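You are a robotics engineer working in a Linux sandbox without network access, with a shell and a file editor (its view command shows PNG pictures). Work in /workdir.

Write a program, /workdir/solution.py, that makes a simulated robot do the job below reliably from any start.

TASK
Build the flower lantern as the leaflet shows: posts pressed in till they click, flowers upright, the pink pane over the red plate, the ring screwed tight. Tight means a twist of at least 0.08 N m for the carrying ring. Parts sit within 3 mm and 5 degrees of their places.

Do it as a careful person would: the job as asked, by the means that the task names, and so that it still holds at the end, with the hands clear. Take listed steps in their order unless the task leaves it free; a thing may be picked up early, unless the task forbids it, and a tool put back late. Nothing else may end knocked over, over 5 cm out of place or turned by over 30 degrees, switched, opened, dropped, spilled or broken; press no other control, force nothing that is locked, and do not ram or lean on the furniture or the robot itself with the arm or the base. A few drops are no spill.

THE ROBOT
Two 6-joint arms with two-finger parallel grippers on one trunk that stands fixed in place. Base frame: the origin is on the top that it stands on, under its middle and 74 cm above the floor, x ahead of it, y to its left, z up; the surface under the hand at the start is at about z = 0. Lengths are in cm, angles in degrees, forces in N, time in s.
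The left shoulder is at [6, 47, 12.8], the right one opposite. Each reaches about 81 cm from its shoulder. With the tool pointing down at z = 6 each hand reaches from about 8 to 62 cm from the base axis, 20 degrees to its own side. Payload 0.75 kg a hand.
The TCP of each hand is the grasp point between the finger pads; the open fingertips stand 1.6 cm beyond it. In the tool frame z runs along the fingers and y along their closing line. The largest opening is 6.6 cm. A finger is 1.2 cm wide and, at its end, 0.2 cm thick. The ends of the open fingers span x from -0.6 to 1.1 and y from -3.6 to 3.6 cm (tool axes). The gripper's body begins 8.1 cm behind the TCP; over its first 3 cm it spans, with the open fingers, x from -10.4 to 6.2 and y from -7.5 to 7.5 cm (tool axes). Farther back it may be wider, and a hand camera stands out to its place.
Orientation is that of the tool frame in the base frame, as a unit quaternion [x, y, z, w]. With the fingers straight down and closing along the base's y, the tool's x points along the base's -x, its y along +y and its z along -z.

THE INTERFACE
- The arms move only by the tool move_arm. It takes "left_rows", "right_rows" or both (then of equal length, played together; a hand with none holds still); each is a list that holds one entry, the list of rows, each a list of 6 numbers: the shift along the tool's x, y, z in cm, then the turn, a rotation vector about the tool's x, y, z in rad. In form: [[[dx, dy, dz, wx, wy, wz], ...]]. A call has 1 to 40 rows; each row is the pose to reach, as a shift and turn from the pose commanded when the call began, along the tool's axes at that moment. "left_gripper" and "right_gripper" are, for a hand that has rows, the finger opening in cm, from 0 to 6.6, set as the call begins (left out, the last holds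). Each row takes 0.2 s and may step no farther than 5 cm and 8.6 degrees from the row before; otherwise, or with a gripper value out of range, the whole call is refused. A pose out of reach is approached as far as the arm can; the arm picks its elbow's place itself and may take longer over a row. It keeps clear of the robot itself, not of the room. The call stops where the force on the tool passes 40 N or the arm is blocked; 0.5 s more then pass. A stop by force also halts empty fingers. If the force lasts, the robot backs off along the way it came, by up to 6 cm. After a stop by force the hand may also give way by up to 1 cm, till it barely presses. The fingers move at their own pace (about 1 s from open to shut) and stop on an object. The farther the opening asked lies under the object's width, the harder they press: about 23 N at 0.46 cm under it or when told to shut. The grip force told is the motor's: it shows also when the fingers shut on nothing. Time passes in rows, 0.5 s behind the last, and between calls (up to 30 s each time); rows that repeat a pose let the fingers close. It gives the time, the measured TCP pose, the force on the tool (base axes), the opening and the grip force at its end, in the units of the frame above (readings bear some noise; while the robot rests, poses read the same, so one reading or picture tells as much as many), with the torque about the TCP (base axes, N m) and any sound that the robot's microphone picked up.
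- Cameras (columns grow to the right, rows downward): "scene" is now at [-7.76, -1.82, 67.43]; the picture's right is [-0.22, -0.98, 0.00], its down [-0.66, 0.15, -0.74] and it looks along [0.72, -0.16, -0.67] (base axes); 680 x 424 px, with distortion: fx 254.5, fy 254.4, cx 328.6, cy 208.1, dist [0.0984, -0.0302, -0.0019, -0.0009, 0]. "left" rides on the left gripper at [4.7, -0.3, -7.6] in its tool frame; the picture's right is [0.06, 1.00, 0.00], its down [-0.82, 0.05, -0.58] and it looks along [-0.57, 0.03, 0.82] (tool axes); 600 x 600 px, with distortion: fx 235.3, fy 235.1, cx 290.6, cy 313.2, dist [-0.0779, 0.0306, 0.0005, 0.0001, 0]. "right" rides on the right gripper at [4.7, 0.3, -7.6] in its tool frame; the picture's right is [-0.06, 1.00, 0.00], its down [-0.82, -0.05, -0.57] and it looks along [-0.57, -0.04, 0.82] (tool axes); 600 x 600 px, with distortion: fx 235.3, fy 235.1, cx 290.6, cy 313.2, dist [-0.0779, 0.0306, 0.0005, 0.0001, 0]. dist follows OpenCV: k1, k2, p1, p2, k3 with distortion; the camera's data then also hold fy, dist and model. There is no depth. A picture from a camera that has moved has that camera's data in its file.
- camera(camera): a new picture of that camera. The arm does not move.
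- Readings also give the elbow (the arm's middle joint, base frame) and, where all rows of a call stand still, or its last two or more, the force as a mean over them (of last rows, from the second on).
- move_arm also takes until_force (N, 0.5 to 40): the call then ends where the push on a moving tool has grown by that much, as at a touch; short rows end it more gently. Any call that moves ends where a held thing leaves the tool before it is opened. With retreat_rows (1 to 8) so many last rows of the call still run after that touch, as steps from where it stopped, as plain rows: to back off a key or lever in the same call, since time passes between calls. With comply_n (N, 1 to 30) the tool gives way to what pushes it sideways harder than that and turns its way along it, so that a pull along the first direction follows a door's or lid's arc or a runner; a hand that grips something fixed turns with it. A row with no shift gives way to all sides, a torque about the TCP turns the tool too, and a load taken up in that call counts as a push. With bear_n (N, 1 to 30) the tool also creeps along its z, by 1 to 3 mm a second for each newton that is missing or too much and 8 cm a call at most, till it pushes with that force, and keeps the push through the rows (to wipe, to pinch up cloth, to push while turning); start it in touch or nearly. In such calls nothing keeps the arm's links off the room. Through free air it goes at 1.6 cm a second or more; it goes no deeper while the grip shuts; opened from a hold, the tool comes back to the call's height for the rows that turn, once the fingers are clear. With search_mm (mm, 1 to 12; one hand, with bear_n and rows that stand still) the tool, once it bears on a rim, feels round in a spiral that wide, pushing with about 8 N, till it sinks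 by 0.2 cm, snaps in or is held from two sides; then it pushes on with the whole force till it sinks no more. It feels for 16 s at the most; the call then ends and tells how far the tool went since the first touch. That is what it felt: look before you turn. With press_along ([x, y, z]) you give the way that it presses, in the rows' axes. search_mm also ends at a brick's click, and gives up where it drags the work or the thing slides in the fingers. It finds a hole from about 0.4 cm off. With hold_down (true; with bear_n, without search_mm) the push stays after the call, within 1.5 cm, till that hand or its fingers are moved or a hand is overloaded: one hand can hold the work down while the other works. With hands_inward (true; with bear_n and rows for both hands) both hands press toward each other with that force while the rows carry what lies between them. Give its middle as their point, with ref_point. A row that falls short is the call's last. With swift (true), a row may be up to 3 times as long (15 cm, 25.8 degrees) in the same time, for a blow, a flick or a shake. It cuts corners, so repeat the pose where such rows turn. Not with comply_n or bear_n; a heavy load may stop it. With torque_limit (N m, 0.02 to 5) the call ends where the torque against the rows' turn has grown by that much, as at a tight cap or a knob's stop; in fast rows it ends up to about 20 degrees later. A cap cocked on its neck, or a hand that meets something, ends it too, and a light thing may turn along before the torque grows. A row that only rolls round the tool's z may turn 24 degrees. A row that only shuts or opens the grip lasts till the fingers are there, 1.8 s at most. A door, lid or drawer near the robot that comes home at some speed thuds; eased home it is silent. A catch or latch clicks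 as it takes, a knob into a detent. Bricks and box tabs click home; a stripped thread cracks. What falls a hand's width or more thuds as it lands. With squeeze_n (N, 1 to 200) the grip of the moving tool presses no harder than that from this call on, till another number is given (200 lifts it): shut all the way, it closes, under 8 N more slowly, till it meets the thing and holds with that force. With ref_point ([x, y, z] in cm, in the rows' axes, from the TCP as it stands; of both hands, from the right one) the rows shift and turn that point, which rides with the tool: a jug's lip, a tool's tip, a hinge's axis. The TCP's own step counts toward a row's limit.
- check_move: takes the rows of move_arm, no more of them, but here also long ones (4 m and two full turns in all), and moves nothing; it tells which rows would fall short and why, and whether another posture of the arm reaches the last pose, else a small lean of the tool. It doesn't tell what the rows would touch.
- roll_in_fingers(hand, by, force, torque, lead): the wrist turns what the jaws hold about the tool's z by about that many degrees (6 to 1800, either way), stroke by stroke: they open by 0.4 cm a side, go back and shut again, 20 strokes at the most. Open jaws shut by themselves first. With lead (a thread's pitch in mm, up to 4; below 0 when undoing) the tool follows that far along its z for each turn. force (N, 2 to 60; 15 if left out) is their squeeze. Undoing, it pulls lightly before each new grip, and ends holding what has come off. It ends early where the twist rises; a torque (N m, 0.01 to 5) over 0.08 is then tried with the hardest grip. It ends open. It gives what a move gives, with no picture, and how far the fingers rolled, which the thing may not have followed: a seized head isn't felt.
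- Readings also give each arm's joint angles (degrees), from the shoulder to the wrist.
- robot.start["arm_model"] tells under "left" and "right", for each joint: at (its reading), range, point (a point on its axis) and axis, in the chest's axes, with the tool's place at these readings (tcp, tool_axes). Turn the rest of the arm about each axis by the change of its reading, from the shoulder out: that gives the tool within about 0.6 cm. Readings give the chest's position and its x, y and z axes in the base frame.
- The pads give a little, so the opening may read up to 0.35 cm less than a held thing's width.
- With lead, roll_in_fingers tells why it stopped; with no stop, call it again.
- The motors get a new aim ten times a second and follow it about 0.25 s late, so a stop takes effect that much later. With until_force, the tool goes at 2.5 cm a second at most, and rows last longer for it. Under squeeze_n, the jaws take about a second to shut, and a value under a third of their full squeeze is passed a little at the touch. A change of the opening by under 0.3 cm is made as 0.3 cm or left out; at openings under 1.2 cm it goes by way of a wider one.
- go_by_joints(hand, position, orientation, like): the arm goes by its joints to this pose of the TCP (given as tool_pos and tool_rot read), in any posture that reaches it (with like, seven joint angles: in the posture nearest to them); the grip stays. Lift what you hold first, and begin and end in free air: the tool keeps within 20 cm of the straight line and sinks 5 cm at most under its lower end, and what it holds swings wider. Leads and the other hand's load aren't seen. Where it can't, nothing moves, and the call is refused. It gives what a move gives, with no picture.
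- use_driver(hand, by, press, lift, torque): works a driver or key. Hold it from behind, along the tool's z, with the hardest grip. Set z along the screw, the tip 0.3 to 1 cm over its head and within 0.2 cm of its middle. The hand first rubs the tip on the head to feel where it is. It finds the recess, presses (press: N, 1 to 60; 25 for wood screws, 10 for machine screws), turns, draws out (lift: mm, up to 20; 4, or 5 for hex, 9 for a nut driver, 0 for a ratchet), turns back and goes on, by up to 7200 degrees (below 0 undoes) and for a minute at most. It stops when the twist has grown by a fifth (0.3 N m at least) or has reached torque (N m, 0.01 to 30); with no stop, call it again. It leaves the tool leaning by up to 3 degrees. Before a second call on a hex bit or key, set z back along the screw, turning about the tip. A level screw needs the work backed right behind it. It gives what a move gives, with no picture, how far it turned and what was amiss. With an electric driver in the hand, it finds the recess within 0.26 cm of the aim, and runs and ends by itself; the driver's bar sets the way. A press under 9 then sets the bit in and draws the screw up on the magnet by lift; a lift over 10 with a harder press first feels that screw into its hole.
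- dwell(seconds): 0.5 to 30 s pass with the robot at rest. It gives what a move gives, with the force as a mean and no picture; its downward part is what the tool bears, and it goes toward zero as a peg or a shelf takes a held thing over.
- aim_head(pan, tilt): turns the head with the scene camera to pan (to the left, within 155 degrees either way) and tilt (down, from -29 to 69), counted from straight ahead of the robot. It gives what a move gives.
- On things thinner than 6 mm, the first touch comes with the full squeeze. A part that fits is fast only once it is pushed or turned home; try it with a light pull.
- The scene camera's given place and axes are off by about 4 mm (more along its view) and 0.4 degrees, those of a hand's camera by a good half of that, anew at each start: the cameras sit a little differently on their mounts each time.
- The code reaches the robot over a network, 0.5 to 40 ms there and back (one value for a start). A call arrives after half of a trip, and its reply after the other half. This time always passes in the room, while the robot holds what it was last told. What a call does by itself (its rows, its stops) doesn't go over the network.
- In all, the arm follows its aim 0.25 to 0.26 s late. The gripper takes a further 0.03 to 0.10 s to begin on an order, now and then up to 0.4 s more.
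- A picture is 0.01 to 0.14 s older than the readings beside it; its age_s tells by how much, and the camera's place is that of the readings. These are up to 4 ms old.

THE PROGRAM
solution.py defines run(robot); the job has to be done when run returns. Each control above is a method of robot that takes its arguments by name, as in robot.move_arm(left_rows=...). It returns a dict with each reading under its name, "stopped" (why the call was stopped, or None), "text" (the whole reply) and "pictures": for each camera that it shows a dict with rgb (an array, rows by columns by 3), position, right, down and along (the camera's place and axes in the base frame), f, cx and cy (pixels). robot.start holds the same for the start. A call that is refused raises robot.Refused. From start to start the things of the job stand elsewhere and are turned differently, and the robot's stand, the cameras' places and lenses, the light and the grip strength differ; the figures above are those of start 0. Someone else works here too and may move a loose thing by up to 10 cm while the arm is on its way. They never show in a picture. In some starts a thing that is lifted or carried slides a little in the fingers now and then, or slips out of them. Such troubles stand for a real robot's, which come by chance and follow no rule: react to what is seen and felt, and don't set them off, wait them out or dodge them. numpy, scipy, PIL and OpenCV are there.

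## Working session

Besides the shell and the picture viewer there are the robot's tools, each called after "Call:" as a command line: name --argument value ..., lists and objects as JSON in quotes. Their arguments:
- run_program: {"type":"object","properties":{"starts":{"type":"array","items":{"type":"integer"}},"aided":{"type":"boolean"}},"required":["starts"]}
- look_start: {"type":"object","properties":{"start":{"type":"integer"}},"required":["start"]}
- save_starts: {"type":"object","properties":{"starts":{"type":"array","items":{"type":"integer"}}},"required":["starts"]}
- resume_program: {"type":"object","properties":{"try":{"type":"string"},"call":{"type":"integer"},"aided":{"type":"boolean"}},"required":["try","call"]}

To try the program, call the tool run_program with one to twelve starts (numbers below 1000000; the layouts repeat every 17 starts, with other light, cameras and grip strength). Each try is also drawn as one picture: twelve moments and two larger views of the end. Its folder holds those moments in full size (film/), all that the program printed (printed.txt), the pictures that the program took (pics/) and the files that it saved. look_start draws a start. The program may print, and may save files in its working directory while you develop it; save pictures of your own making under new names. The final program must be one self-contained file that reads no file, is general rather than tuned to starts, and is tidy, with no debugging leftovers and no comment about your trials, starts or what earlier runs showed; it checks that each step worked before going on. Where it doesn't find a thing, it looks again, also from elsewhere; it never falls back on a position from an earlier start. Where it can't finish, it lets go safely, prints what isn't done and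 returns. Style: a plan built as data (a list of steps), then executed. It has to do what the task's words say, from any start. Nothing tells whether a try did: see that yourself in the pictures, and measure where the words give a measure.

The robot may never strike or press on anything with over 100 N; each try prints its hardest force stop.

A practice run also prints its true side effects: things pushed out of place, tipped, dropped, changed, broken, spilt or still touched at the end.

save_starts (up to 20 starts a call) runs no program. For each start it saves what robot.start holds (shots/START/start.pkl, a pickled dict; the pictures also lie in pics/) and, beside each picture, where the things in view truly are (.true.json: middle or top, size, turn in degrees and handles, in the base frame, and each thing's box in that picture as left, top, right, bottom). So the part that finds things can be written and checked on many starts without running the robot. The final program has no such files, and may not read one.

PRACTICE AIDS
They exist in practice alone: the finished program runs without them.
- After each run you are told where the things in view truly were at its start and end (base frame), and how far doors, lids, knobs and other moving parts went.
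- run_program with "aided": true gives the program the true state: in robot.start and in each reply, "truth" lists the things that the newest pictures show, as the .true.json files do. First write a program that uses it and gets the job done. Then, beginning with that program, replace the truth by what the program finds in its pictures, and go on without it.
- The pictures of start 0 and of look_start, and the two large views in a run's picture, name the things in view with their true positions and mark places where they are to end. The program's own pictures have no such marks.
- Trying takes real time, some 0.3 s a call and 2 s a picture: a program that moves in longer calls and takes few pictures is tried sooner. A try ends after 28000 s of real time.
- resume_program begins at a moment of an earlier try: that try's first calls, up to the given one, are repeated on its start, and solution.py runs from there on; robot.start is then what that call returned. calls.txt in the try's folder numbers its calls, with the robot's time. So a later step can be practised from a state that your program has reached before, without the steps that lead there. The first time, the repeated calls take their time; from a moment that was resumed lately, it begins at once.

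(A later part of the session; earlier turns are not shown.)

```bash
cd /workdir; ls; wc -l src/*.py; cat mk.sh; cat src/a_geom.py src/b_shapes.py
```

```text
__pycache__
bak
dev
mk.sh
pics
runs
shots
solution.py
src
start0
v
   98 src/a_geom.py
  159 src/b_shapes.py
  305 src/c_vision.py
  122 src/d_seek.py
  222 src/e_arm.py
  289 src/f_bench.py
  180 src/g_hand.py
  308 src/h_steps.py
   70 src/i_plan.py
 1753 total
#!/bin/bash
cd /workdir; cat src/[a-z]_*.py dev/hooks.py "$@" > solution.py; python -m py_compile solution.py
"""Builds the flower lantern: light, posts, panes, roof and ring, in the leaflet's order.

Every part is found by fitting its shape to the pictures.  Both arms are first calibrated on
the lantern base; the right hand then does the fitting, and the left hand brings it what lies
out of its reach.  Lengths are in cm, angles in degrees, poses are 4 x 4 matrices.
"""
import collections
import functools
import itertools

import cv2
import numpy as np
from scipy.ndimage import gaussian_filter1d
from scipy.optimize import least_squares
from scipy.spatial import ConvexHull
from scipy.spatial.transform import Rotation

# ---------------------------------------------------------------------------------- geometry

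ORIGIN = np.zeros(3)
X, Y, Z = np.eye(3)


def rot(vector):
    return cv2.Rodrigues(np.radians(np.asarray(vector, float)))[0]


def rotvec(R):
    return np.degrees(Rotation.from_matrix(R[:3, :3]).as_rotvec())


def pose(place=(0, 0, 0), R=np.eye(3)):
    T = np.eye(4)
    T[:3, :3], T[:3, 3] = R, place
    return T


def spin(degrees, axis=Z):
    return pose(R=rot(degrees * axis))


def inverse(T):
    return pose(-T[:3, :3].T @ T[:3, 3], T[:3, :3].T)


def apply(T, points):
    return np.asarray(points, float) @ T[:3, :3].T + T[:3, 3]


def raised(T, height):
    return pose(height * Z) @ T


def nudged(T, twist):
    """T shifted, and turned about its own origin, along the base axes."""
    return pose(T[:3, 3] + twist[:3], rot(twist[3:]) @ T[:3, :3])


def offset(T, origin):
    """The twist that nudges origin into T."""
    return np.r_[T[:3, 3] - origin[:3, 3], rotvec(T[:3, :3] @ origin[:3, :3].T)]


def norm(vector):
    return np.linalg.norm(vector, axis=-1)


def unit(vector):
    return vector / (norm(vector)[..., None] + 1e-12)


def bearing(vector):
    return np.degrees(np.arctan2(vector[1], vector[0]))


def wrap(angle, period=360):
    return (angle + period / 2) % period - period / 2


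def lean(T):
    return np.degrees(np.arccos(np.clip(T[2, 2], -1, 1)))


def upright(T):
    """T with its z axis set vertical."""
    return pose(T[:3, 3], rot(lean(T) * unit(np.cross(T[:3, 2], Z))) @ T[:3, :3])


def nearest(T, like, period=90):
    """T spun about its own z by whole periods, so that it is turned most like another pose."""
    return T @ spin(period * round(bearing(T[:3, :3].T @ like[:3, 0]) / period))


def tool(place, heading, tilt=0., roll=0.):
    """A hand's pose; its fingers lean by tilt from straight down toward heading."""
    return pose(place, rot(heading * Z) @ rot((180 - tilt) * Y) @ rot(roll * Z))


# ------------------------------------------------------------------------------------ shapes


def outline(half_x, half_y, z, x=0., y=0.):
    return np.array([[x + i * half_x, y + j * half_y, z]
                     for i, j in ((1, 1), (-1, 1), (-1, -1), (1, -1))])


def circle(radius, z, count=24):
    angles = np.arange(count) * 2 * np.pi / count
    return np.c_[radius * np.cos(angles), radius * np.sin(angles), np.full(count, z)]


def block(half_x, half_y, bottom, top, x=0., y=0.):
    return np.r_[outline(half_x, half_y, bottom, x, y), outline(half_x, half_y, top, x, y)]


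def disc(radius, bottom, top, count=24):
    return np.r_[circle(radius, bottom, count), circle(radius, top, count)]


def fourfold(points):
    return [apply(spin(90 * k), points) for k in range(4)]


def edge_points(a, b, normals, widths):
    """Rows of point, step to the next, both faces' normals and their widths along an edge."""
    count = int(np.ceil(4 * norm(b - a) ** .7))
    points = a + np.outer((np.arange(count) + .5) / count, b - a)
    return np.c_[points, np.tile(np.r_[(b - a) / count, normals[0], normals[1], widths], (count, 1))]


def rim(points):
    return [(a, b, Z) for a, b in zip(points, np.roll(points, 1, 0))]


class Shape:
    """Convex solids of one colour, and marks on their faces: lines as (start, end, normal).

    fair is the least support in a picture that counts as showing the shape.
    """

    def __init__(self, colour, solids, marks=(), fair=.42):
        self.colour, self.fair = colour, fair
        self.solids = solids
        hulls = [ConvexHull(solid) for solid in solids]
        planes = [np.unique(hull.equations.round(4), axis=0) for hull in hulls]
        most = max(map(len, planes))
        self.planes = np.array([np.resize(p, (most, 4)) for p in planes])
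        self.corners = np.vstack(solids)
        self.middle = (self.corners.min(0) + self.corners.max(0)) / 2
        self.radius = norm(self.corners - self.middle).max()
        cloud = np.random.default_rng(0).uniform(self.corners.min(0), self.corners.max(0), (2000, 3))
        self.inner = cloud[self.distance(cloud) < 0][:48]
        edges = np.vstack([edge for hull in hulls for edge in self._edges(hull)])
        points, n1, n2 = edges[:, :3], edges[:, 6:9], edges[:, 9:12]
        seam = np.any([self.distance(points + .03 * a - .01 * b) < 0
                       for a, b in ((n1, n2), (n2, n1))], axis=0)
        self.edges = np.vstack([edges[~seam]] + [edge_points(a, b, (n, n), (1, 1)) for a, b, n in marks])

    @staticmethod
    def _edges(hull):
        for i, corner in np.ndindex(hull.neighbors.shape):
            j = hull.neighbors[i, corner]
            planes = hull.equations[[i, j]]
            if i < j and planes[0, :3] @ planes[1, :3] < .9999:
                a, b = hull.points[np.delete(hull.simplices[i], corner)]
                reach = norm(np.cross(hull.points - a, unit(b - a)))
                widths = [reach[abs(hull.points @ p[:3] + p[3]) < 1e-3].max() for p in planes]
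                yield edge_points(a, b, planes[:, :3], widths)

    def distance(self, points):
        """About how far points lie outside the shape."""
        return (self.planes[..., :3] @ points.T + self.planes[..., 3:]).max(1).min(0)

    def hit(self, origin, rays):
        """The multiple of each ray at which it enters the shape."""
        slope = self.planes[..., :3] @ rays.T + 1e-12
        steps = -(self.planes[..., :3] @ origin + self.planes[..., 3])[..., None] / slope
        enter = np.where(slope < 0, steps, -np.inf).max(1)
        leave = np.where(slope > 0, steps, np.inf).min(1)
        return np.where((enter < leave) & (enter > 0), enter, np.inf).min(0)


def hoop(radius, thickness, height, count):
    """The pieces of a ring that stands in the x-z plane."""
    section = circle(thickness, 0, 8) + radius * X
    cuts = [apply(spin(360 * k / count, Y), section) + height * Z for k in range(count + 1)]
    return [np.r_[a, b] for a, b in zip(cuts, cuts[1:])]


BASE_TOP, POST_TOP, SOCKET, SOCKET_FLOOR, WELL_FLOOR = 2.4, 13.9, 4.7, 1.2, 1.
BASE = Shape('wood', [block(6.8, 6.8, 0, BASE_TOP)],
             sum(map(rim, fourfold(outline(.62, .62, BASE_TOP, SOCKET, SOCKET))), rim(circle(2, BASE_TOP))))
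LIGHT = Shape('white', [disc(1.9, 0, 3), np.r_[circle(.2, 3, 8), circle(.47, 3.7, 8), circle(.08, 5, 8)]])
POST = Shape('white', [block(.46, .46, 1.2, 12.65)] + fourfold(
    np.r_[block(.33, .33, 1.2, 12.2, .57, .57), outline(.185, .185, 12.7, .565, .565)]),
    [mark for y in (-.24, .24) for mark in fourfold([[.9, y, 1.2], [.9, y, 12.2], X])], .52)
PANES = {colour: Shape(colour, [block(4.2, .2, 0, 11.2)])
         for colour in ('blue', 'yellow', 'green', 'pink')}
ROOF = Shape('teal', [block(6.6, 6.6, 0, .75),
                      np.r_[block(6.8, 6.8, .75, 1.27), outline(1.6, 1.6, 3.85)],
                      block(1.6, 1.6, 3.85, 5.95), disc(.3, 5.95, 6.7, 12)], fair=.36)
RING = Shape('gold', [np.r_[disc(.88, 0, .88, 12), circle(.35, 1.28, 12)]] + hoop(1.42, .29, 2.55, 16), fair=.32)
HOLDERS = {POST: Shape('table', [block(5.2, 5.2, -1.1, -.2), block(2.5, 2.5, -.2, 1.2)]),
           **dict.fromkeys(PANES.values(), Shape('table', [block(3.7, .9, 0, 2)]))}
FINGER = Shape('dark', [np.r_[outline(.55, .1, 1.6, 0, .15), outline(2.9, .7, -5.5, 0, 1.4)],
                        block(2.2, 1.6, -8.1, -3.8, 0, 2.3)])
PALM = Shape('dark', [block(3, 7.5, -15, -8.1), block(1.6, 2, -11, -7, 4.6),
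                      block(3.7, 4, -15, -9, -6.7), block(3, 3.5, -22, -15)])
LIMB = Shape('dark', [block(2.5, 3, -3, 30)])


class Body:
    """A shape at a pose, which may ride with a carrier: an arm or another body."""

    def __init__(self, shape, T):
        self.shape, self.local, self.carrier = shape, T, None
        self.seat = None        # the pose on the base at which a hand has left it

    @property
    def T(self):
        return self.carrier.T @ self.local if self.carrier else self.local

    @T.setter
    def T(self, T):
        self.local = inverse(self.carrier.T) @ T if self.carrier else T

    def ride(self, carrier):
        T, self.carrier = self.T, carrier
        self.T = T

    @property
    def middle(self):
        return apply(self.T, self.shape.middle)

    @property
    def bottom(self):
        return apply(self.T, self.shape.corners)[:, 2].min()

    @property
    def points(self):
        return apply(self.T, self.shape.edges[::2, :3])

    def distance(self, points):
        return self.shape.distance(apply(inverse(self.T), points))

    def gap(self, other, enough=3.):
        """About how far two bodies are apart, or enough if they are farther."""
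        if max(a.distance(b.middle[None])[0] - b.shape.radius
               for a, b in ((self, other), (other, self))) > enough:
            return enough
        return min(enough, self.distance(other.points).min(), other.distance(self.points).min())


def hand_bodies(T, gap):
    return [Body(PALM, T)] + [Body(FINGER, T @ spin(turn) @ pose(gap / 2 * Y)) for turn in (0, 180)]
```

```bash
cd /workdir; cat src/e_arm.py src/f_bench.py
```

```text
# -------------------------------------------------------------------------------------- arms

SHOULDERS = {'left': np.array([6., 47., 12.8]), 'right': np.array([6., -47., 12.8])}
UPPER_ARM, FOREARM, HAND = np.array([6., 0., 30.]), 30., 20.
LOWEST, HIGHEST = np.array([-150, -95, 28, -160, 12, -165]), np.array([150, 66, 165, 160, 119, 165])
SAG = np.array([0, -1., -.45, 0, 0, 0])         # command less joint angle, without friction
PLAY = np.array([.12, .8, .3, .15, .1, .15])    # what friction adds to that while a joint moves
GIVE = np.array([0, .125, .143])                # degrees per N, for each cm that a degree lowers the hand
WAIST, SHOULDER, ELBOW, _, _, WRIST = np.eye(6)
OPEN = 6.6


class Trouble(Exception):
    """A step did not go as it should."""


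def require(condition, otherwise):
    if not condition:
        raise Trouble(otherwise)


def links(side, q):
    """The poses of the upper arm, the forearm and the tool at these joint angles."""
    upper = pose(SHOULDERS[side], rot(q[0] * Z) @ rot(q[1] * Y))
    fore = upper @ pose(UPPER_ARM, rot(q[2] * Y))
    wrist = fore @ pose(FOREARM * Z, rot(q[3] * Z) @ rot(q[4] * Y) @ rot(q[5] * Z))
    return upper, fore, wrist @ pose(HAND * Z)


def joints(side, T):
    """The joint angles for a tool pose, elbow up; the arm is stretched if it falls short."""
    wrist = T[:3, 3] - HAND * T[:3, 2] - SHOULDERS[side]
    upper, crook = norm(UPPER_ARM), np.arctan2(UPPER_ARM[0], UPPER_ARM[2])
    bend = np.arccos(np.clip((wrist @ wrist - upper ** 2 - FOREARM ** 2) / (2 * upper * FOREARM), -1, 1))
    rise = (np.arctan2(norm(wrist[:2]), wrist[2])
            - np.arctan2(FOREARM * np.sin(bend), upper + FOREARM * np.cos(bend)))
    M = (rot(bearing(wrist) * Z) @ rot(np.degrees(rise + bend) * Y)).T @ T[:3, :3]
    return np.r_[bearing(wrist), np.degrees([
        rise - crook, bend + crook, np.arctan2(M[1, 2], M[0, 2]),
        np.arccos(np.clip(M[2, 2], -1, 1)), np.arctan2(M[2, 1], -M[2, 0])])]


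def read_pose(reply, side):
    return pose(reply[side + '_tool_pos'], Rotation.from_quat(reply[side + '_tool_rot']).as_matrix())


def between(a, b, step):
    """Even steps from a, which is left out, to b."""
    count = max(1, int(np.ceil(np.max(abs(b - a) / step))))
    return [a + (b - a) * (k + 1) / count for k in range(count)]


class Arm:
    """Knows where its hand truly is, and moves it in spite of the soft joints.

    q holds the joint angles as read and command those last ordered.  error is what the
    calibration finds: an offset for each joint, a shift of the arm, and a twist of the camera
    on its mount.  load is the body in the fingers.
    """

    def __init__(self, robot, side):
        self.robot, self.side = robot, side
        self.mount = inverse(read_pose(robot.start, side)) @ camera_pose(robot.start['pictures'][side])
        self.error = np.zeros(15)
        self.load, self.grip, self.clicked = None, None, False
        self.note(robot.start)
        self.command = self.q + SAG

    def note(self, reply):
        self.reply = reply
        self.clicked |= any(sound in str(reply.get('heard')) for sound in ('snap', 'click'))
        self.gap = reply[self.side + '_finger_gap']
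        self.q = joints(self.side, read_pose(reply, self.side))

    def frames(self, q):
        return [pose(self.error[6:9]) @ T for T in links(self.side, q + self.error[:6])]

    @property
    def T(self):
        return self.frames(self.q)[2]

    @property
    def wind(self):
        """How far the command is wound up against each joint."""
        return self.command - SAG - self.q

    def camera(self, q):
        return self.frames(q)[2] @ self.mount @ pose(self.error[9:12], rot(self.error[12:]))

    def solve(self, T):
        return joints(self.side, pose(-self.error[6:9]) @ T) - self.error[:6]

    def strain(self, T):
        """Zero for a pose well within reach, 1 at its limit, and infinite beyond."""
        q = self.solve(T)
        room = np.min(np.minimum(q - LOWEST, HIGHEST - q) / [20, 10, 30, 30, 15, 30])
        return max(0., 1 - room) if room > 0 else np.inf

    def bodies(self, q, gap):
        upper, fore, hand = self.frames(q)
        return hand_bodies(hand, gap) + [Body(LIMB, upper), Body(LIMB, fore)]

    def hold(self, body):
        if self.load and self.load.carrier is self:
            self.load.ride(None)
        self.load = body
        if body:
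            body.ride(self)

    def bringing(self, T):
        """The tool's pose that puts the load at T."""
        return T @ inverse(self.load.local)

    def send(self, commands, **options):
        """Runs through joint commands, in rows that are short enough."""
        path = [self.command]
        for command in commands:
            step = offset(links(self.side, command)[2], links(self.side, path[-1])[2])
            count = int(max(norm(step[:3]) / 4, norm(step[3:]) / 7)) + 1
            path += list(np.linspace(path[-1], command, count + 1)[1:])
        for first in range(1, len(path), 40):
            part = path[first:first + 40]
            origin = inverse(links(self.side, self.command)[2])
            steps = [origin @ links(self.side, command)[2] for command in part]
            rows = [np.r_[T[:3, 3], np.radians(rotvec(T))].tolist() for T in steps]
            self.note(self.robot.move_arm(**{self.side + '_rows': [rows]}, **options))
            self.command = self.q.copy() if self.reply['stopped'] else part[-1]
            if self.load and self.gap < .1:
                self.hold(None)
                raise Trouble('the part has slipped from the fingers')
            if self.reply['stopped']:
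                return require('torque_limit' in options, f'the {self.side} arm was stopped: {self.reply["stopped"]}')

    def follow(self, path, free=True, **options):
        """Runs through joint angles, leading each joint by its friction."""
        last = self.q
        lead = self.wind.clip(-PLAY, PLAY)
        commands, run = [], np.zeros(6)
        for q in path:
            lead = np.where(abs(q - last) > .02, PLAY * np.sign(q - last), lead)
            run = np.where(run * (q - last) < 0, 0, run) + q - last
            commands.append(q + SAG + lead)
            last = q
        self.send(commands, **options)
        if free:
            self.command = self.q + SAG + np.where(abs(run) > 1.5, lead, self.wind.clip(-PLAY, PLAY))

    def slide(self, *poses, step=1.5, **options):
        """Moves the hand along straight lines."""
        self.follow([self.solve(nudged(a, twist)) for a, b in zip((self.T, *poses), poses)
                     for twist in between(np.zeros(6), offset(b, a), np.repeat([step, 3 * step], 3))], **options)

    def settle(self, T, within=.15):
        """Slides to a pose in free air, and makes up for what the hand falls short."""
        for _ in range(4):
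            self.slide(T)
            if norm(self.T[:3, 3] - T[:3, 3]) < within:
                break

    def fingers(self, opening, squeeze=200):
        if opening:
            self.hold(None)
        self.send([self.command], **{self.side + '_gripper': opening, 'squeeze_n': squeeze})

    def roll(self, angle, step=7, **options):
        """Turns the hand about its own axis; gives the torque that then resists a clockwise turn."""
        goal = self.command + angle * WRIST
        self.send(between(self.command, goal, step) + [goal] * 2, **options)
        return -read_pose(self.reply, self.side)[:3, 2] @ self.reply[self.side + '_wrist_torque']

    def gains(self, point):
        """Where a point of the load or the empty hand is, and how a degree of waist, shoulder and elbow moves it."""
        local = apply(self.load.local, point) if self.load else point
        place = apply(self.T, local)
        return place, np.transpose([apply(self.frames(self.q + axis)[2], local) - place
                                    for axis in (WAIST, SHOULDER, ELBOW)])

    def urged(self, turns):
        """The command that takes up the friction of waist, shoulder and elbow and adds these turns."""
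        turns = np.r_[turns, 0, 0, 0]
        way = np.sign(turns)
        return self.command + way * np.maximum(PLAY - way * self.wind, 0) + turns

    def aim(self, point, target, within):
        """Works waist and elbow till the shoulder alone would swing a point of the load onto target.

        The wrist's joints, which move in jerks, are left alone.
        """
        last = np.zeros(3)
        for _ in range(6):
            place, gains = self.gains(point)
            turns = np.linalg.solve(gains, target - place)
            print('    aim', turns * norm(gains.T), self.wind[:3])  #dbg
            turns *= (abs(turns) * norm(gains.T) > within) * [.7, 0, .7]
            if not turns.any():
                return
            onward = turns * last > 0
            self.send([self.urged(turns * ~onward) + np.r_[turns * onward, 0, 0, 0]])
            last = np.where(turns, turns, last)

    def dip(self, point, height):
        """Swings a point of the load down toward a height by the shoulder; gives the height it reaches."""
        place, gains = self.gains(point)
        slack = self.wind * (WAIST + ELBOW)
        goal = self.urged([0, (height - place[2]) / gains[2, 1], 0]) - slack
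        self.send([self.command - slack] + between(self.command - slack, goal, .25))
        return self.gains(point)[0][2]

    def press(self, force):
        """Pushes down harder and harder, up to a force or till something clicks, without straying."""
        start, steps = self.q, int(np.ceil(force / 4))
        drops = [self.T[2, 3] - self.frames(start + axis)[2][2, 3] for axis in (WAIST, SHOULDER, ELBOW)]
        turns = force / steps * GIVE * drops
        self.send([self.urged(turns)])
        for _ in range(steps - 1):
            print('    press', self.q - start, self.reply[self.side + '_contact_force'], self.wind)  #dbg
            if self.clicked:
                break
            self.send([self.command + .7 * (start - self.q) + np.r_[turns, 0, 0, 0]])

    def relax(self):
        self.send([self.q + SAG])
# ------------------------------------------------------------------------------------- bench

LEAFLET = Body(Shape('white', [np.r_[outline(12.5, 27, 0, 18, -4.5), outline(6, 27, 27, 11.5, -4.5)]]), pose())
PARTS = [ROOF, *PANES.values(), POST, POST, POST, POST, LIGHT, RING]
ARM_DOUBT = np.array([1, 1, 1, 3, 3, 3, .7, .7, .7, .3, .3, .3, .25, .25, .25])
NEAR = np.array([.5, .5, .4, 2., 2., 3.])       # the doubt in a pose just found
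STEADY = np.array([.3, .3, .2, .4, .4, 1.5])    # the same for the base
ASKEW = np.array([.7, .7, .4, .8, .8, 2.])      # the same for a view by the hand that is not at work on it
STATIONS = (0, 20, 0), (-35, 35, 50), (-30, 50, -40), (0, 50, 0), (30, 50, 40), (35, 35, -50)
PARKED = (42, 40, 25), -35, 0       # place, heading and tilt of the left hand; the right mirrors it
OUTLOOKS = ([((50, 22, 22), -25, 0), ((34, 14, 25), 10, 0), PARKED],
            [((56, 34, 20), -65, 15), ((50, 4, 24), -35, 30), ((31, 30, 22), -10, 0), PARKED])
Result = collections.namedtuple('Result', 'merit support T')


class Bench:
    """The robot, and what it knows of the things on the table."""

    def __init__(self, robot):
        self.robot = robot
        self.arms = self.left, self.right = Arm(robot, 'left'), Arm(robot, 'right')
        self.tints = {name: View(picture).table_tint() for name, picture in robot.start['pictures'].items()}
        self.head = camera_pose(robot.start['pictures']['scene'])
        self.base = None
        self.plate = None       # the turn about the base's z that brings its -y side to the red plate
        self.parts, self.holders = [], []
        self.clicks = {}        # for each socket, whether its post has clicked
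        self.witness = None     # the arm whose camera watches the other at work on the lantern
        self.floor = 15.        # the height that travelling hands keep above

    @property
    def things(self):
        return self.parts + self.holders + ([self.base] if self.base else [])

    @property
    def framework(self):
        """What the next part has to be fitted to."""
        return self.fitted(ROOF) or [self.base] + self.fitted(POST)

    def others(self, *bodies):
        return [thing for thing in self.things if thing not in bodies]

    def fitted(self, shape=None):
        return [part for part in self.parts if shape in (None, part.shape) and part.carrier is self.base]

    def accept(self, part):
        """Counts a part as fitted if it is found down in the seat where it was left; tells whether it is."""
        error = offset(part.T, self.base.T @ part.seat)
        print('  accept', error)  #dbg
        if norm(error[:2]) < .8 and -.8 < error[2] < .45 and norm(error[3:5]) < 6:
            part.ride(self.base)
            part.local = part.seat
        return part.carrier is self.base

    def other(self, arm):
        return self.right if arm is self.left else self.left

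    def part(self, shape):
        """A part of this shape that is still to be fitted: one in a hand, or else the leftmost."""
        parts = [part for part in self.parts if part.shape is shape and part.carrier is not self.base]
        require(parts, 'the part is not in sight')
        return max(parts, key=lambda part: (part.carrier is not None, part.middle[1]))

    def clearance(self, arm, q, gap=None, spare=()):
        """How near the arm and its load come to anything but the spare bodies, up to 3 cm."""
        own = arm.bodies(q, gap or arm.gap)
        palm, other = own[0], self.other(arm)
        if arm.load and arm.load not in spare:
            own.append(Body(arm.load.shape, palm.T @ arm.load.local))
        scene = self.others(arm.load, *spare) + [LEAFLET]
        if other not in spare:
            scene += other.bodies(other.q, other.gap)
        return min(palm.bottom - BOARD, *(a.gap(b) for a in own for b in scene))

    def travel(self, arm, T):
        """Takes a hand to a pose by its joints, over whatever is in the way.

        Where the way begins or ends cramped, it should get roomier with the distance from there.
        """
        def room(q):
            tip = arm.frames(q)[2]
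            bottom = Body(arm.load.shape, tip @ arm.load.local).bottom if arm.load else tip[2, 3] - 2
            return tip[:3, 3], min(self.clearance(arm, q), bottom - self.floor)

        def is_roomy(q, growth):
            place, gap = room(q)
            return gap + .3 > min(2., *(least + growth * norm(place - end) for end, least in ends))

        start, goal = arm.q, arm.solve(T)
        if abs(start - goal).max() < 1.5:
            return
        ends = room(start), room(goal)
        for growth, lift in itertools.product((.25, .1, 0), (0, 5, 10, 15, 22, 30, 40)):
            stops = start, start - lift * SHOULDER, goal - lift * SHOULDER, goal
            path = [q for a, b in zip(stops, stops[1:]) if abs(a - b).max() > .01
                    for q in between(a, b, [3, 3, 4, 6, 6, 7])]
            if all(is_roomy(q, growth) for q in path):
                if growth < .25: print('  travel growth', growth, lift, ends)  #dbg
                return arm.follow(path)
        raise Trouble(f'the {arm.side} arm has no free way')

    def mirrored(self, arm, place, heading, tilt):
        out = 1 if arm is self.left else -1
        return tool(np.multiply(place, [1, out, 1]), heading * out, tilt)

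    def park(self, arm):
        self.witness = None
        self.travel(arm, self.mirrored(arm, *PARKED))

    def is_free(self, arm, T, spare=()):
        return arm.strain(T) < .8 and self.clearance(arm, arm.solve(T), spare=spare) > 2.5

    def look(self, arm=None):
        """A view from this arm's camera, or from the head."""
        name = arm.side if arm else 'scene'
        readings = self.robot.dwell(seconds=.6)
        view = View(self.robot.camera(camera=name)['pictures'][name])
        for each in self.arms:
            each.note(readings)
            view.hands += each.bodies(each.q, each.gap)[slice(1, 3) if each is arm else slice(None)]
        view.T, view.tint = arm.camera(arm.q) if arm else self.head, self.tints[name]
        return view

    def outlook(self, eyes, target, arms, spare=()):
        """An arm and a pose from which it sees target, with its camera at one of the first eyes, or None."""
        options = []
        for arm, (rank, eye), turn, tilt, roll in itertools.product(
                arms, enumerate(eyes), (-60, -30, 0, 30, 60), (0, 15, 30, 45, 60), range(-120, 121, 30)):
            T = tool(eye, bearing(eye - SHOULDERS[arm.side]) + turn, tilt, roll) @ pose(-arm.mount[:3, 3])
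            sight = apply(inverse(T @ arm.mount), target)
            aside = norm((sight[:2] / sight[2] - [0, -.6]) / [.8, .3])
            if sight[2] > 0 and aside < 1:
                options.append((aside + arm.strain(T) + abs(roll) / 200 + rank / 5, arm, T))
        for _, arm, T in sorted(options, key=lambda option: option[0]):
            if self.is_free(arm, T, spare):
                return arm, T

    def call_witness(self, arm):
        """Has the other hand watch the lantern from where it sees most of what this hand cannot."""
        middle = np.r_[arm.T[:2, 3], 15]
        eyes = [middle + apply(spin(turn), (out, 0, up))
                for turn in range(90, 151, 15) for out, up in ((24, 14), (24, 20))]
        eyes.sort(key=lambda eye: -abs(unit(eye - middle) @ arm.T[:3, 1]))
        outlook = self.outlook(eyes, middle, [self.other(arm)])
        require(outlook, 'there is no place to watch from')
        self.witness, T = outlook
        self.travel(self.witness, T)

    def refit(self, views, body, doubt):
        """Corrects a body's pose from views, and tells how well they bear it out; zero if they don't."""
        def attempt(T, doubt, reaches):
            body.T = T
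            support = fit(views, marks, others, {body: doubt}, reaches) - .04 * norm(body.middle - middle)
            cover = np.mean([view.cover(marks[0]) for view in views])
            results.append(Result(support + cover - .003 * norm(offset(body.T, start)[3:]), support, body.T))

        def hunt(T):
            body.T = T
            for twist in Hunt(views, marks, others, body).twists(doubt, 3):
                attempt(nudged(T, twist), doubt, (3, 2, 2))

        def best():
            return max(results, key=lambda result: result.merit)

        marks = self.framework if body is self.base else [body]
        others, start, middle, results = self.others(*marks), body.T, body.middle, []
        attempt(start, doubt, (7, 5, 3, 2, 2))
        if best().support < .78:
            hunt(start)
        for slip in (-7, 7, -14, 14, -21, 21, -28, 28) if body.carrier in self.arms else ():
            slipped = body.carrier.T @ spin(slip, Y) @ inverse(body.carrier.T) @ start
            if best().support < body.shape.fair + .13:
                hunt(slipped)
            elif body.shape is RING:
                attempt(slipped, doubt, (5, 3, 2, 2))
        if body.shape is POST:
            T = best().T
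            for shift in (-.5, -.3, -.15, .15, .3, .5):
                attempt(T @ pose(shift * Z), doubt / 3, (2, 2, 2))
        _, support, body.T = best() if best().support > body.shape.fair else (0., 0., start)
        print('  refit', body.shape.colour, [v.number for v in views], np.array([r[1] for r in results[:4]]), '%.2f' % support, offset(body.T, start))  #dbg
        return support

    def align(self, view):
        """Corrects a view's pose by where it shows the lantern; tells how well it does show it."""
        known = self.base.T
        support = self.refit([view], self.base, ASKEW)
        view.T, self.base.T = known @ inverse(self.base.T) @ view.T, known
        return support

    def spot_base(self):
        """The base as the head sees it, and that view."""
        view = self.look()
        base = seek([view], BASE, [])
        require(base, 'the base is not in sight')
        fit([view], [base], [], {base: LOOSE * [1, 1, .01, .01, .01, 1]}, (4, 3, 2, 2))
        return base, view

    def take_station(self, arm, target, turn, tilt, roll):
        """Points a hand at target from above, turned from the arm's own bearing by turn."""
        heading = bearing(target - SHOULDERS[arm.side]) + turn
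        for angle in sorted(range(0, 65, 5), key=lambda angle: abs(angle - tilt)):
            T = tool(target, heading, angle, roll) @ pose(-21 / np.cos(np.radians(angle)) * Z)
            if self.is_free(arm, T, self.arms):
                return self.travel(arm, T)

    def calibrate(self):
        """Finds the errors of both arms and of the head from pictures of the base."""
        for arm in self.arms:
            self.park(arm)
        base, _ = self.spot_base()
        first, sights = base.T, []
        for arm in self.arms:
            for station in STATIONS:
                self.take_station(arm, apply(base.T, BASE_TOP * Z), *station)
                view, seen = self.look(arm), Body(BASE, base.T)
                if self.refit([view], seen, LOOSE):
                    edges = Outline(view, seen, [])
                    edges.search(2)
                    edges.weight *= edges.seen & (abs(edges.errors()[1]) < 1.2)
                    sights.append((arm, arm.q, edges))
                    misfit = self.adjust(sights, base, first)
            self.park(arm)
            require(sum(sight[0] is arm for sight in sights) > 3, 'the base is not seen by the hand')
        again, view = self.spot_base()
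        print('calibrated', len(sights), misfit, again.T[:3, 3] - first[:3, 3], self.left.error, self.right.error)  #dbg
        require(norm(again.T[:3, 3] - first[:3, 3]) < .4 and misfit < 1, 'the base has been moved')
        fit([view], [base], [], {view: np.full(6, .5)})
        self.head, self.base = view.T, base

    def adjust(self, sights, base, first):
        """Fits the arms' errors and the base's place to all sights; gives the misfit in pixels."""
        def residuals(x):
            self.left.error, self.right.error = x[:30].reshape(2, 15) * ARM_DOUBT
            base.T = nudged(first, np.r_[x[30:32], 0, 0, 0, 2 * x[32]])
            errors = []
            for arm, q, edges in sights:
                edges.view.T, edges.body = arm.camera(q), base
                errors.append(edges.errors()[1] * np.sqrt(edges.weight))
            return np.concatenate(errors + [x])

        errors = residuals(least_squares(residuals, np.zeros(33), max_nfev=8).x)
        return np.sqrt(np.mean(errors[:-33] ** 2))

    def survey(self):
        """Finds the base and every part that is neither fitted nor held."""
        for arm in self.arms:
            self.park(arm)
        views, self.floor = [self.look()], 15.
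        for outlooks in OUTLOOKS:
            for arm in self.arms:
                for T in (self.mirrored(arm, *outlook) for outlook in outlooks):
                    if not arm.load and self.is_free(arm, T, self.arms):
                        self.travel(arm, T)
                        views.append(self.look(arm))
            missing = self.take_stock(views)
            if not missing:
                break
        self.floor = 3.
        self.holders = [Body(HOLDERS[part.shape], upright(part.T)) for part in self.parts
                        if part.shape in HOLDERS and not part.carrier and self.base.gap(part) > 1]

    def take_stock(self, views):
        """Finds all loose things anew in views, first where they were; gives the shapes that they don't show."""
        guesses = [part for part in self.parts if not part.carrier]
        self.parts = [part for part in self.parts if part.carrier]
        found, trust = study(views, self.base, self.parts)
        found = found if trust > 0 else seek(views, BASE, [])
        require(found, 'the base is not in sight')
        self.base.T = nearest(found.T, self.base.T)
        for guess in guesses:
            found, trust = study(views, guess, self.things)
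            tell(self, found, 'again %.2f' % trust)  #dbg
            if trust > 0 and all(found.gap(part) > -.3 for part in self.parts if not part.carrier):
                guess.T = found.T
                self.parts.append(guess)
                if guess.seat is not None:
                    self.accept(guess)
        wanted, missing = list(PARTS), []
        for part in self.parts:
            wanted.remove(part.shape)
        for shape in wanted:
            found = seek(views, shape, self.things)
            tell(self, found, 'survey') if found else print('missing', shape.colour)  #dbg
            if found:
                self.parts.append(found)
            else:
                missing.append(shape)
        return missing
```

```bash
cd /workdir; cat src/g_hand.py; cat src/i_plan.py
```

```text
# ---------------------------------------------------------------------------------- handling

# A way to take a part: the tool's pose in the part's frame, what speaks against it, the opening
# to come with, the opening that then holds the part, and how far the part is lifted at first.
Grip = collections.namedtuple('Grip', 'T cost opening width lift')


def grips(point, headings, tilts, depth, opening, width, lift, cost=0.):
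    """Grips whose fingers cross a point depth beyond the TCP; the first tilt is the best."""
    return [Grip(tool(point, heading, tilt) @ pose(-depth * Z), cost + abs(tilt - tilts[0]) / 40,
                 opening, width, lift) for heading in headings for tilt in tilts]


HALVES, QUARTERS, ALL_ROUND = (0, 180), (0, 90, 180, 270), range(0, 360, 15)
BASE_GRIPS = [grip for turn in QUARTERS for grip in grips(
    apply(spin(turn), (0, -4.4, 1.6)), (turn, turn + 180), (20, 10, 30, 40), 1.6, OPEN, 4.85, .4)]
LIGHT_GRIPS = grips(2.2 * Z, ALL_ROUND, (25, 0, 12, 35, 45, 55), 1, 5.2, 3.65, 4)
ANY_HEADING, ANY_TILT = range(0, 360, 8), sorted(range(-42, 49, 6), key=abs)
CRAMPED_LIGHT_GRIPS = (grips(2.7 * Z, ANY_HEADING, ANY_TILT, 1.2, 4.7, 3.65, 2.5)
                       + grips(3.8 * Z, ANY_HEADING, ANY_TILT, 1.2, 2, .8, 2.5, 1.))    # by the flame
POST_GRIPS = grips(11.4 * Z, QUARTERS, (15, 5, 25, 35), 0, 4, 1.75, 3)
PANE_SIDE_GRIPS = [grip for turn in HALVES for height in (8.6, 9.4) for grip in grips(
    apply(spin(turn), (-3.8, 0, height)), [turn], (70, 65, 75), 0, 2, .35, 13.5)]
PANE_TOP_GRIPS = grips(10.4 * Z, HALVES, (25, 20), .4, 2, .35, 0)
ROOF_GRIPS = grips(5.3 * Z, QUARTERS, (25, 15, 35), .8, 5, 3.15, 4)
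STANDING_RING_GRIPS = [grip for skew in (0, -8, 8, -16, 16) for grip in grips(
    2.55 * Z, (90 + skew, 270 + skew), (50, 45, 56), 1, 5, 3.1, 4, abs(skew) / 30)]
NUT_GRIPS = [grip._replace(T=grip.T @ spin(turn)) for turn in HALVES
             for grip in grips(.2 * Z, (90, 270), (95, 101, 90), 1, 4, 1.65, 5)]
HOOP_GRIP = 3.2     # how far above the ring's foot the hoop is held
HOOP_GRIPS = grips(HOOP_GRIP * Z, HALVES, [0], 0, 2.4, .35, 4)

STANDOFF = 5.5      # how far from a part the hand stops to look


def outpost(T, grip):
    """Where a hand looks before it goes to T: behind it, and beside it for a part that is thin."""
    aside = -4 * np.sign(T[0, 1]) if grip.width < .5 else 0
    return T @ pose((0, aside, -STANDOFF))


def effort(bench, arm, poses, opening, spare, limit):
    """What it costs a hand to be at these poses, for its reach and for lack of room; it stops at a limit."""
    strain = cost = max(map(arm.strain, poses))
    for T in poses:
        if cost < limit:
            room = bench.clearance(arm, arm.solve(T), opening, spare)
            cost = max(cost, strain + max(0, 1.8 - room) ** 2) if room > 0 else np.inf
    return cost


def easiest(bench, arm, body, hold, goals, height, limit=np.inf):
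    """The cost and index of the goal to which a hand that holds a body at hold brings it most easily.

    The body must come from height above the goal.
    """
    options, best = [], (limit, None)
    for index, goal in enumerate(goals):
        poses = goal @ hold, raised(goal, height) @ hold
        turning = abs(arm.solve(poses[0]) - arm.solve(body.T @ hold))[3:].max() / 400
        options.append((turning + max(map(arm.strain, poses)), turning, index, poses))
    for least, turning, index, poses in sorted(options, key=lambda option: option[0]):
        if least < best[0]:
            cost = turning + effort(bench, arm, poses, 3., [body, bench.base, bench.other(arm)], best[0] - turning)
            best = (cost, index) if cost < best[0] else best
    return best


def choose(bench, body, arms, ways, goals, height, limit=np.inf):
    """The arm and the grip by which a body is most easily brought to one of the goals, or None."""
    options = []
    for arm, grip in itertools.product(arms, ways):
        T = body.T @ grip.T
        poses = T, outpost(T, grip), raised(T, grip.lift)
        cost = grip.cost + min(.5, norm(offset(poses[1], arm.T) / np.repeat([10, 100], 3)))
        options.append((cost + max(map(arm.strain, poses)), cost, arm, grip, poses))
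    best = None
    for least, cost, arm, grip, poses in sorted(options, key=lambda option: option[0]):
        if least < limit:
            other = bench.other(arm)
            cost += effort(bench, arm, poses, grip.opening, [body] if other.load else [body, other], limit - cost)
            more, index = easiest(bench, arm, body, grip.T, goals, height, limit - cost) if cost < limit else (0, None)
            if index is not None:
                best, limit = (arm, grip), cost + more
    if best: print('  choose', best[0].side, 'cost %.2f tilt %.0f heading %.0f' % (limit, 180 - lean(body.T @ best[1].T), bearing(-(body.T @ best[1].T)[:3, 0])))  #dbg
    return best


def examine(bench, arm, body, earlier=None):
    """Finds from close by how a body lies, loose or in the other hand; an earlier view helps with the depth."""
    view = bench.look(arm)
    if earlier:
        bench.refit([view, earlier], body, NEAR)
        fit([view, earlier], [body], bench.things, {body: NEAR, earlier: STEADY / 4}, (4, 3, 2, 2))
    trust = bench.refit([view], body, NEAR / 10 if earlier else NEAR)
    tell(bench, body, '  examine %d trust %.2f' % (view.number, trust))  #dbg
    require(trust, 'the part is not where it was')
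    return view


def pick(bench, body, arms, ways, goals, height):
    """Takes a body, from its place or from the other hand, by a grip that suits one of the goals."""
    for looks in range(5):
        choice = choose(bench, body, arms, ways, goals, height)
        require(choice, 'there is no way to take hold of the part')
        arm, grip = choice
        ready, other = outpost(body.T @ grip.T, grip), bench.other(arm)
        if looks and norm(offset(ready, arm.T) / np.repeat([2, 15], 3)) < 1:
            break
        require(looks < 4, 'it is not clear how the part lies')
        if not other.load:
            bench.park(other)
        bench.travel(arm, ready)
        arm.fingers(OPEN)
        view = examine(bench, arm, body)
    arm.fingers(grip.opening)
    arm.slide(body.T @ grip.T @ pose(-3.8 * Z))
    examine(bench, arm, body, view)
    arm.slide(body.T @ grip.T @ pose(-3 * Z), body.T @ grip.T)
    arm.settle(body.T @ grip.T)
    print('  at grasp', offset(arm.T, body.T @ grip.T))  #dbg
    arm.fingers(0)
    print('  gap', arm.gap, arm.reply[arm.side + '_finger_force'], offset(arm.T, body.T @ grip.T))  #dbg
    arm.grip = grip
    if not max(.15, grip.width * .93 - .2) < arm.gap < grip.width * 1.07 + .25:
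        release(arm)
        raise Trouble('the fingers have missed the part')
    arm.hold(body)
    if other.load is body:
        release(other)
        bench.park(other)
    else:
        arm.slide(raised(arm.T, grip.lift), step=1)


def take(bench, body, arms, ways, goals, height):
    """Has a body in one of these hands; gives that arm, and the goal that it reaches most easily."""
    if body.carrier not in arms:
        pick(bench, body, arms, ways, goals, height)
    arm = body.carrier
    index = easiest(bench, arm, body, inverse(body.local), goals, height)[1]
    require(index is not None, 'the part cannot be brought to its place')
    return arm, goals[index]


def release(arm):
    """Opens the fingers and draws back."""
    arm.fingers(arm.grip.opening)
    arm.slide(arm.T @ pose(-STANDOFF * Z))


def free_spots(bench, body):
    """The places in the middle of the table that are farthest from other things."""
    def room(spot):
        return min(other.distance(spot[None])[0] for other in bench.others(body))

    return sorted(grid((38, -2), (55, 8), 4).reshape(-1, 3), key=room, reverse=True)[:8]


def set_down(bench, arm, T):
    bench.travel(arm, arm.bringing(raised(T, 4)))
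    arm.slide(arm.bringing(raised(T, .3)), step=1, free=False)
    release(arm)


def check(bench, arm, part):
    """Measures a part and the lantern against each other, with the witness if there is one."""
    base, views = bench.base, [bench.look(arm)]
    slack = {base: STEADY, part: NEAR}
    seen = bench.refit(views, base, STEADY)
    if bench.witness:
        views.append(bench.look(bench.witness))
        slack[views[1]] = STEADY
        seen = bench.align(views[1])
    require(seen, 'the lantern is not where it was')
    require(bench.refit(views, part, NEAR), 'the part is not where it should be')
    if bench.witness:
        support = fit(views, bench.framework + [part], bench.things, slack, (5, 3, 2, 2))
        print('  joint %.2f' % support)  #dbg
    rel(bench, part)  #dbg
# -------------------------------------------------------------------------------------- plan

PLAN = [
    ('calibrate the arms', Bench.calibrate),
    ('find the parts', Bench.survey),
    ('bring the base to the workplace', bring_base),
    ('set the light into the well', fit_light),
    ('press in the far left post', fit_post, 1, 1),
    ('press in the far right post', fit_post, 1, -1),
    ('press in the near left post', fit_post, -1, 1),
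    ('press in the near right post', fit_post, -1, -1),
    ('see that all posts have clicked', press_posts),
    ('find the red plate', find_plate),
    ('slide in the blue pane', fit_pane, 'blue', 180),
    ('slide in the yellow pane', fit_pane, 'yellow', -90),
    ('slide in the green pane', fit_pane, 'green', 90),
    ('slide in the pink pane', fit_pane, 'pink', 0),
    ('put on the roof', fit_roof),
    ('set the ring on its stud', fit_ring),
    ('screw the ring tight', tighten_ring),
]
ATTEMPTS = 4


def get_clear(bench):
    """Raises each hand, an empty one first, till it and its load are clear of other things."""
    for arm in sorted(bench.arms, key=lambda arm: arm.load is not None):
        if not arm.load and arm.gap < 1.5:
            arm.fingers(2)
        for _ in range(5):
            if bench.clearance(arm, arm.q) < 1.5 and arm.strain(raised(arm.T, 3)) < np.inf:
                arm.slide(raised(arm.T, 3), step=1)


def carry_out(bench, title, action, *arguments):
    """Does one step, and after any trouble looks at everything anew and tries again."""
    fitted = len(bench.fitted())
    for attempt in range(ATTEMPTS):
        try:
            if attempt and bench.base:
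                get_clear(bench)
                bench.survey()
            if len(bench.fitted()) <= fitted:
                action(bench, *arguments)
            checkpoint(bench, NAMES[[s[0] for s in PLAN].index(title)] if title not in NAMES else title)  #dbg
            return True
        except (Trouble, bench.robot.Refused) as trouble:
            print(f'Trouble in trying to {title}: {trouble}')
            print(traceback.format_exc()); checkpoint(bench, 'trouble%d' % bench.robot.n)  #dbg
    return False


def withdraw(bench):
    """Puts down whatever is still held, and takes the hands away."""
    for arm in bench.arms:
        try:
            get_clear(bench)
            if arm.load:
                shift = free_spots(bench, arm.load)[0] - np.r_[arm.load.middle[:2], arm.load.bottom]
                set_down(bench, arm, pose(shift) @ arm.load.T)
            bench.park(arm)
        except (Trouble, bench.robot.Refused) as trouble:
            print(f'Trouble in withdrawing the {arm.side} hand: {trouble}')


def run(robot):
    bench = Bench(robot)
    undone = list(itertools.dropwhile(lambda step: carry_out(bench, *step), PLAN))
    withdraw(bench)
    print('Not done: ' + '; '.join(step[0] for step in undone) if undone else 'The lantern is built.')
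```

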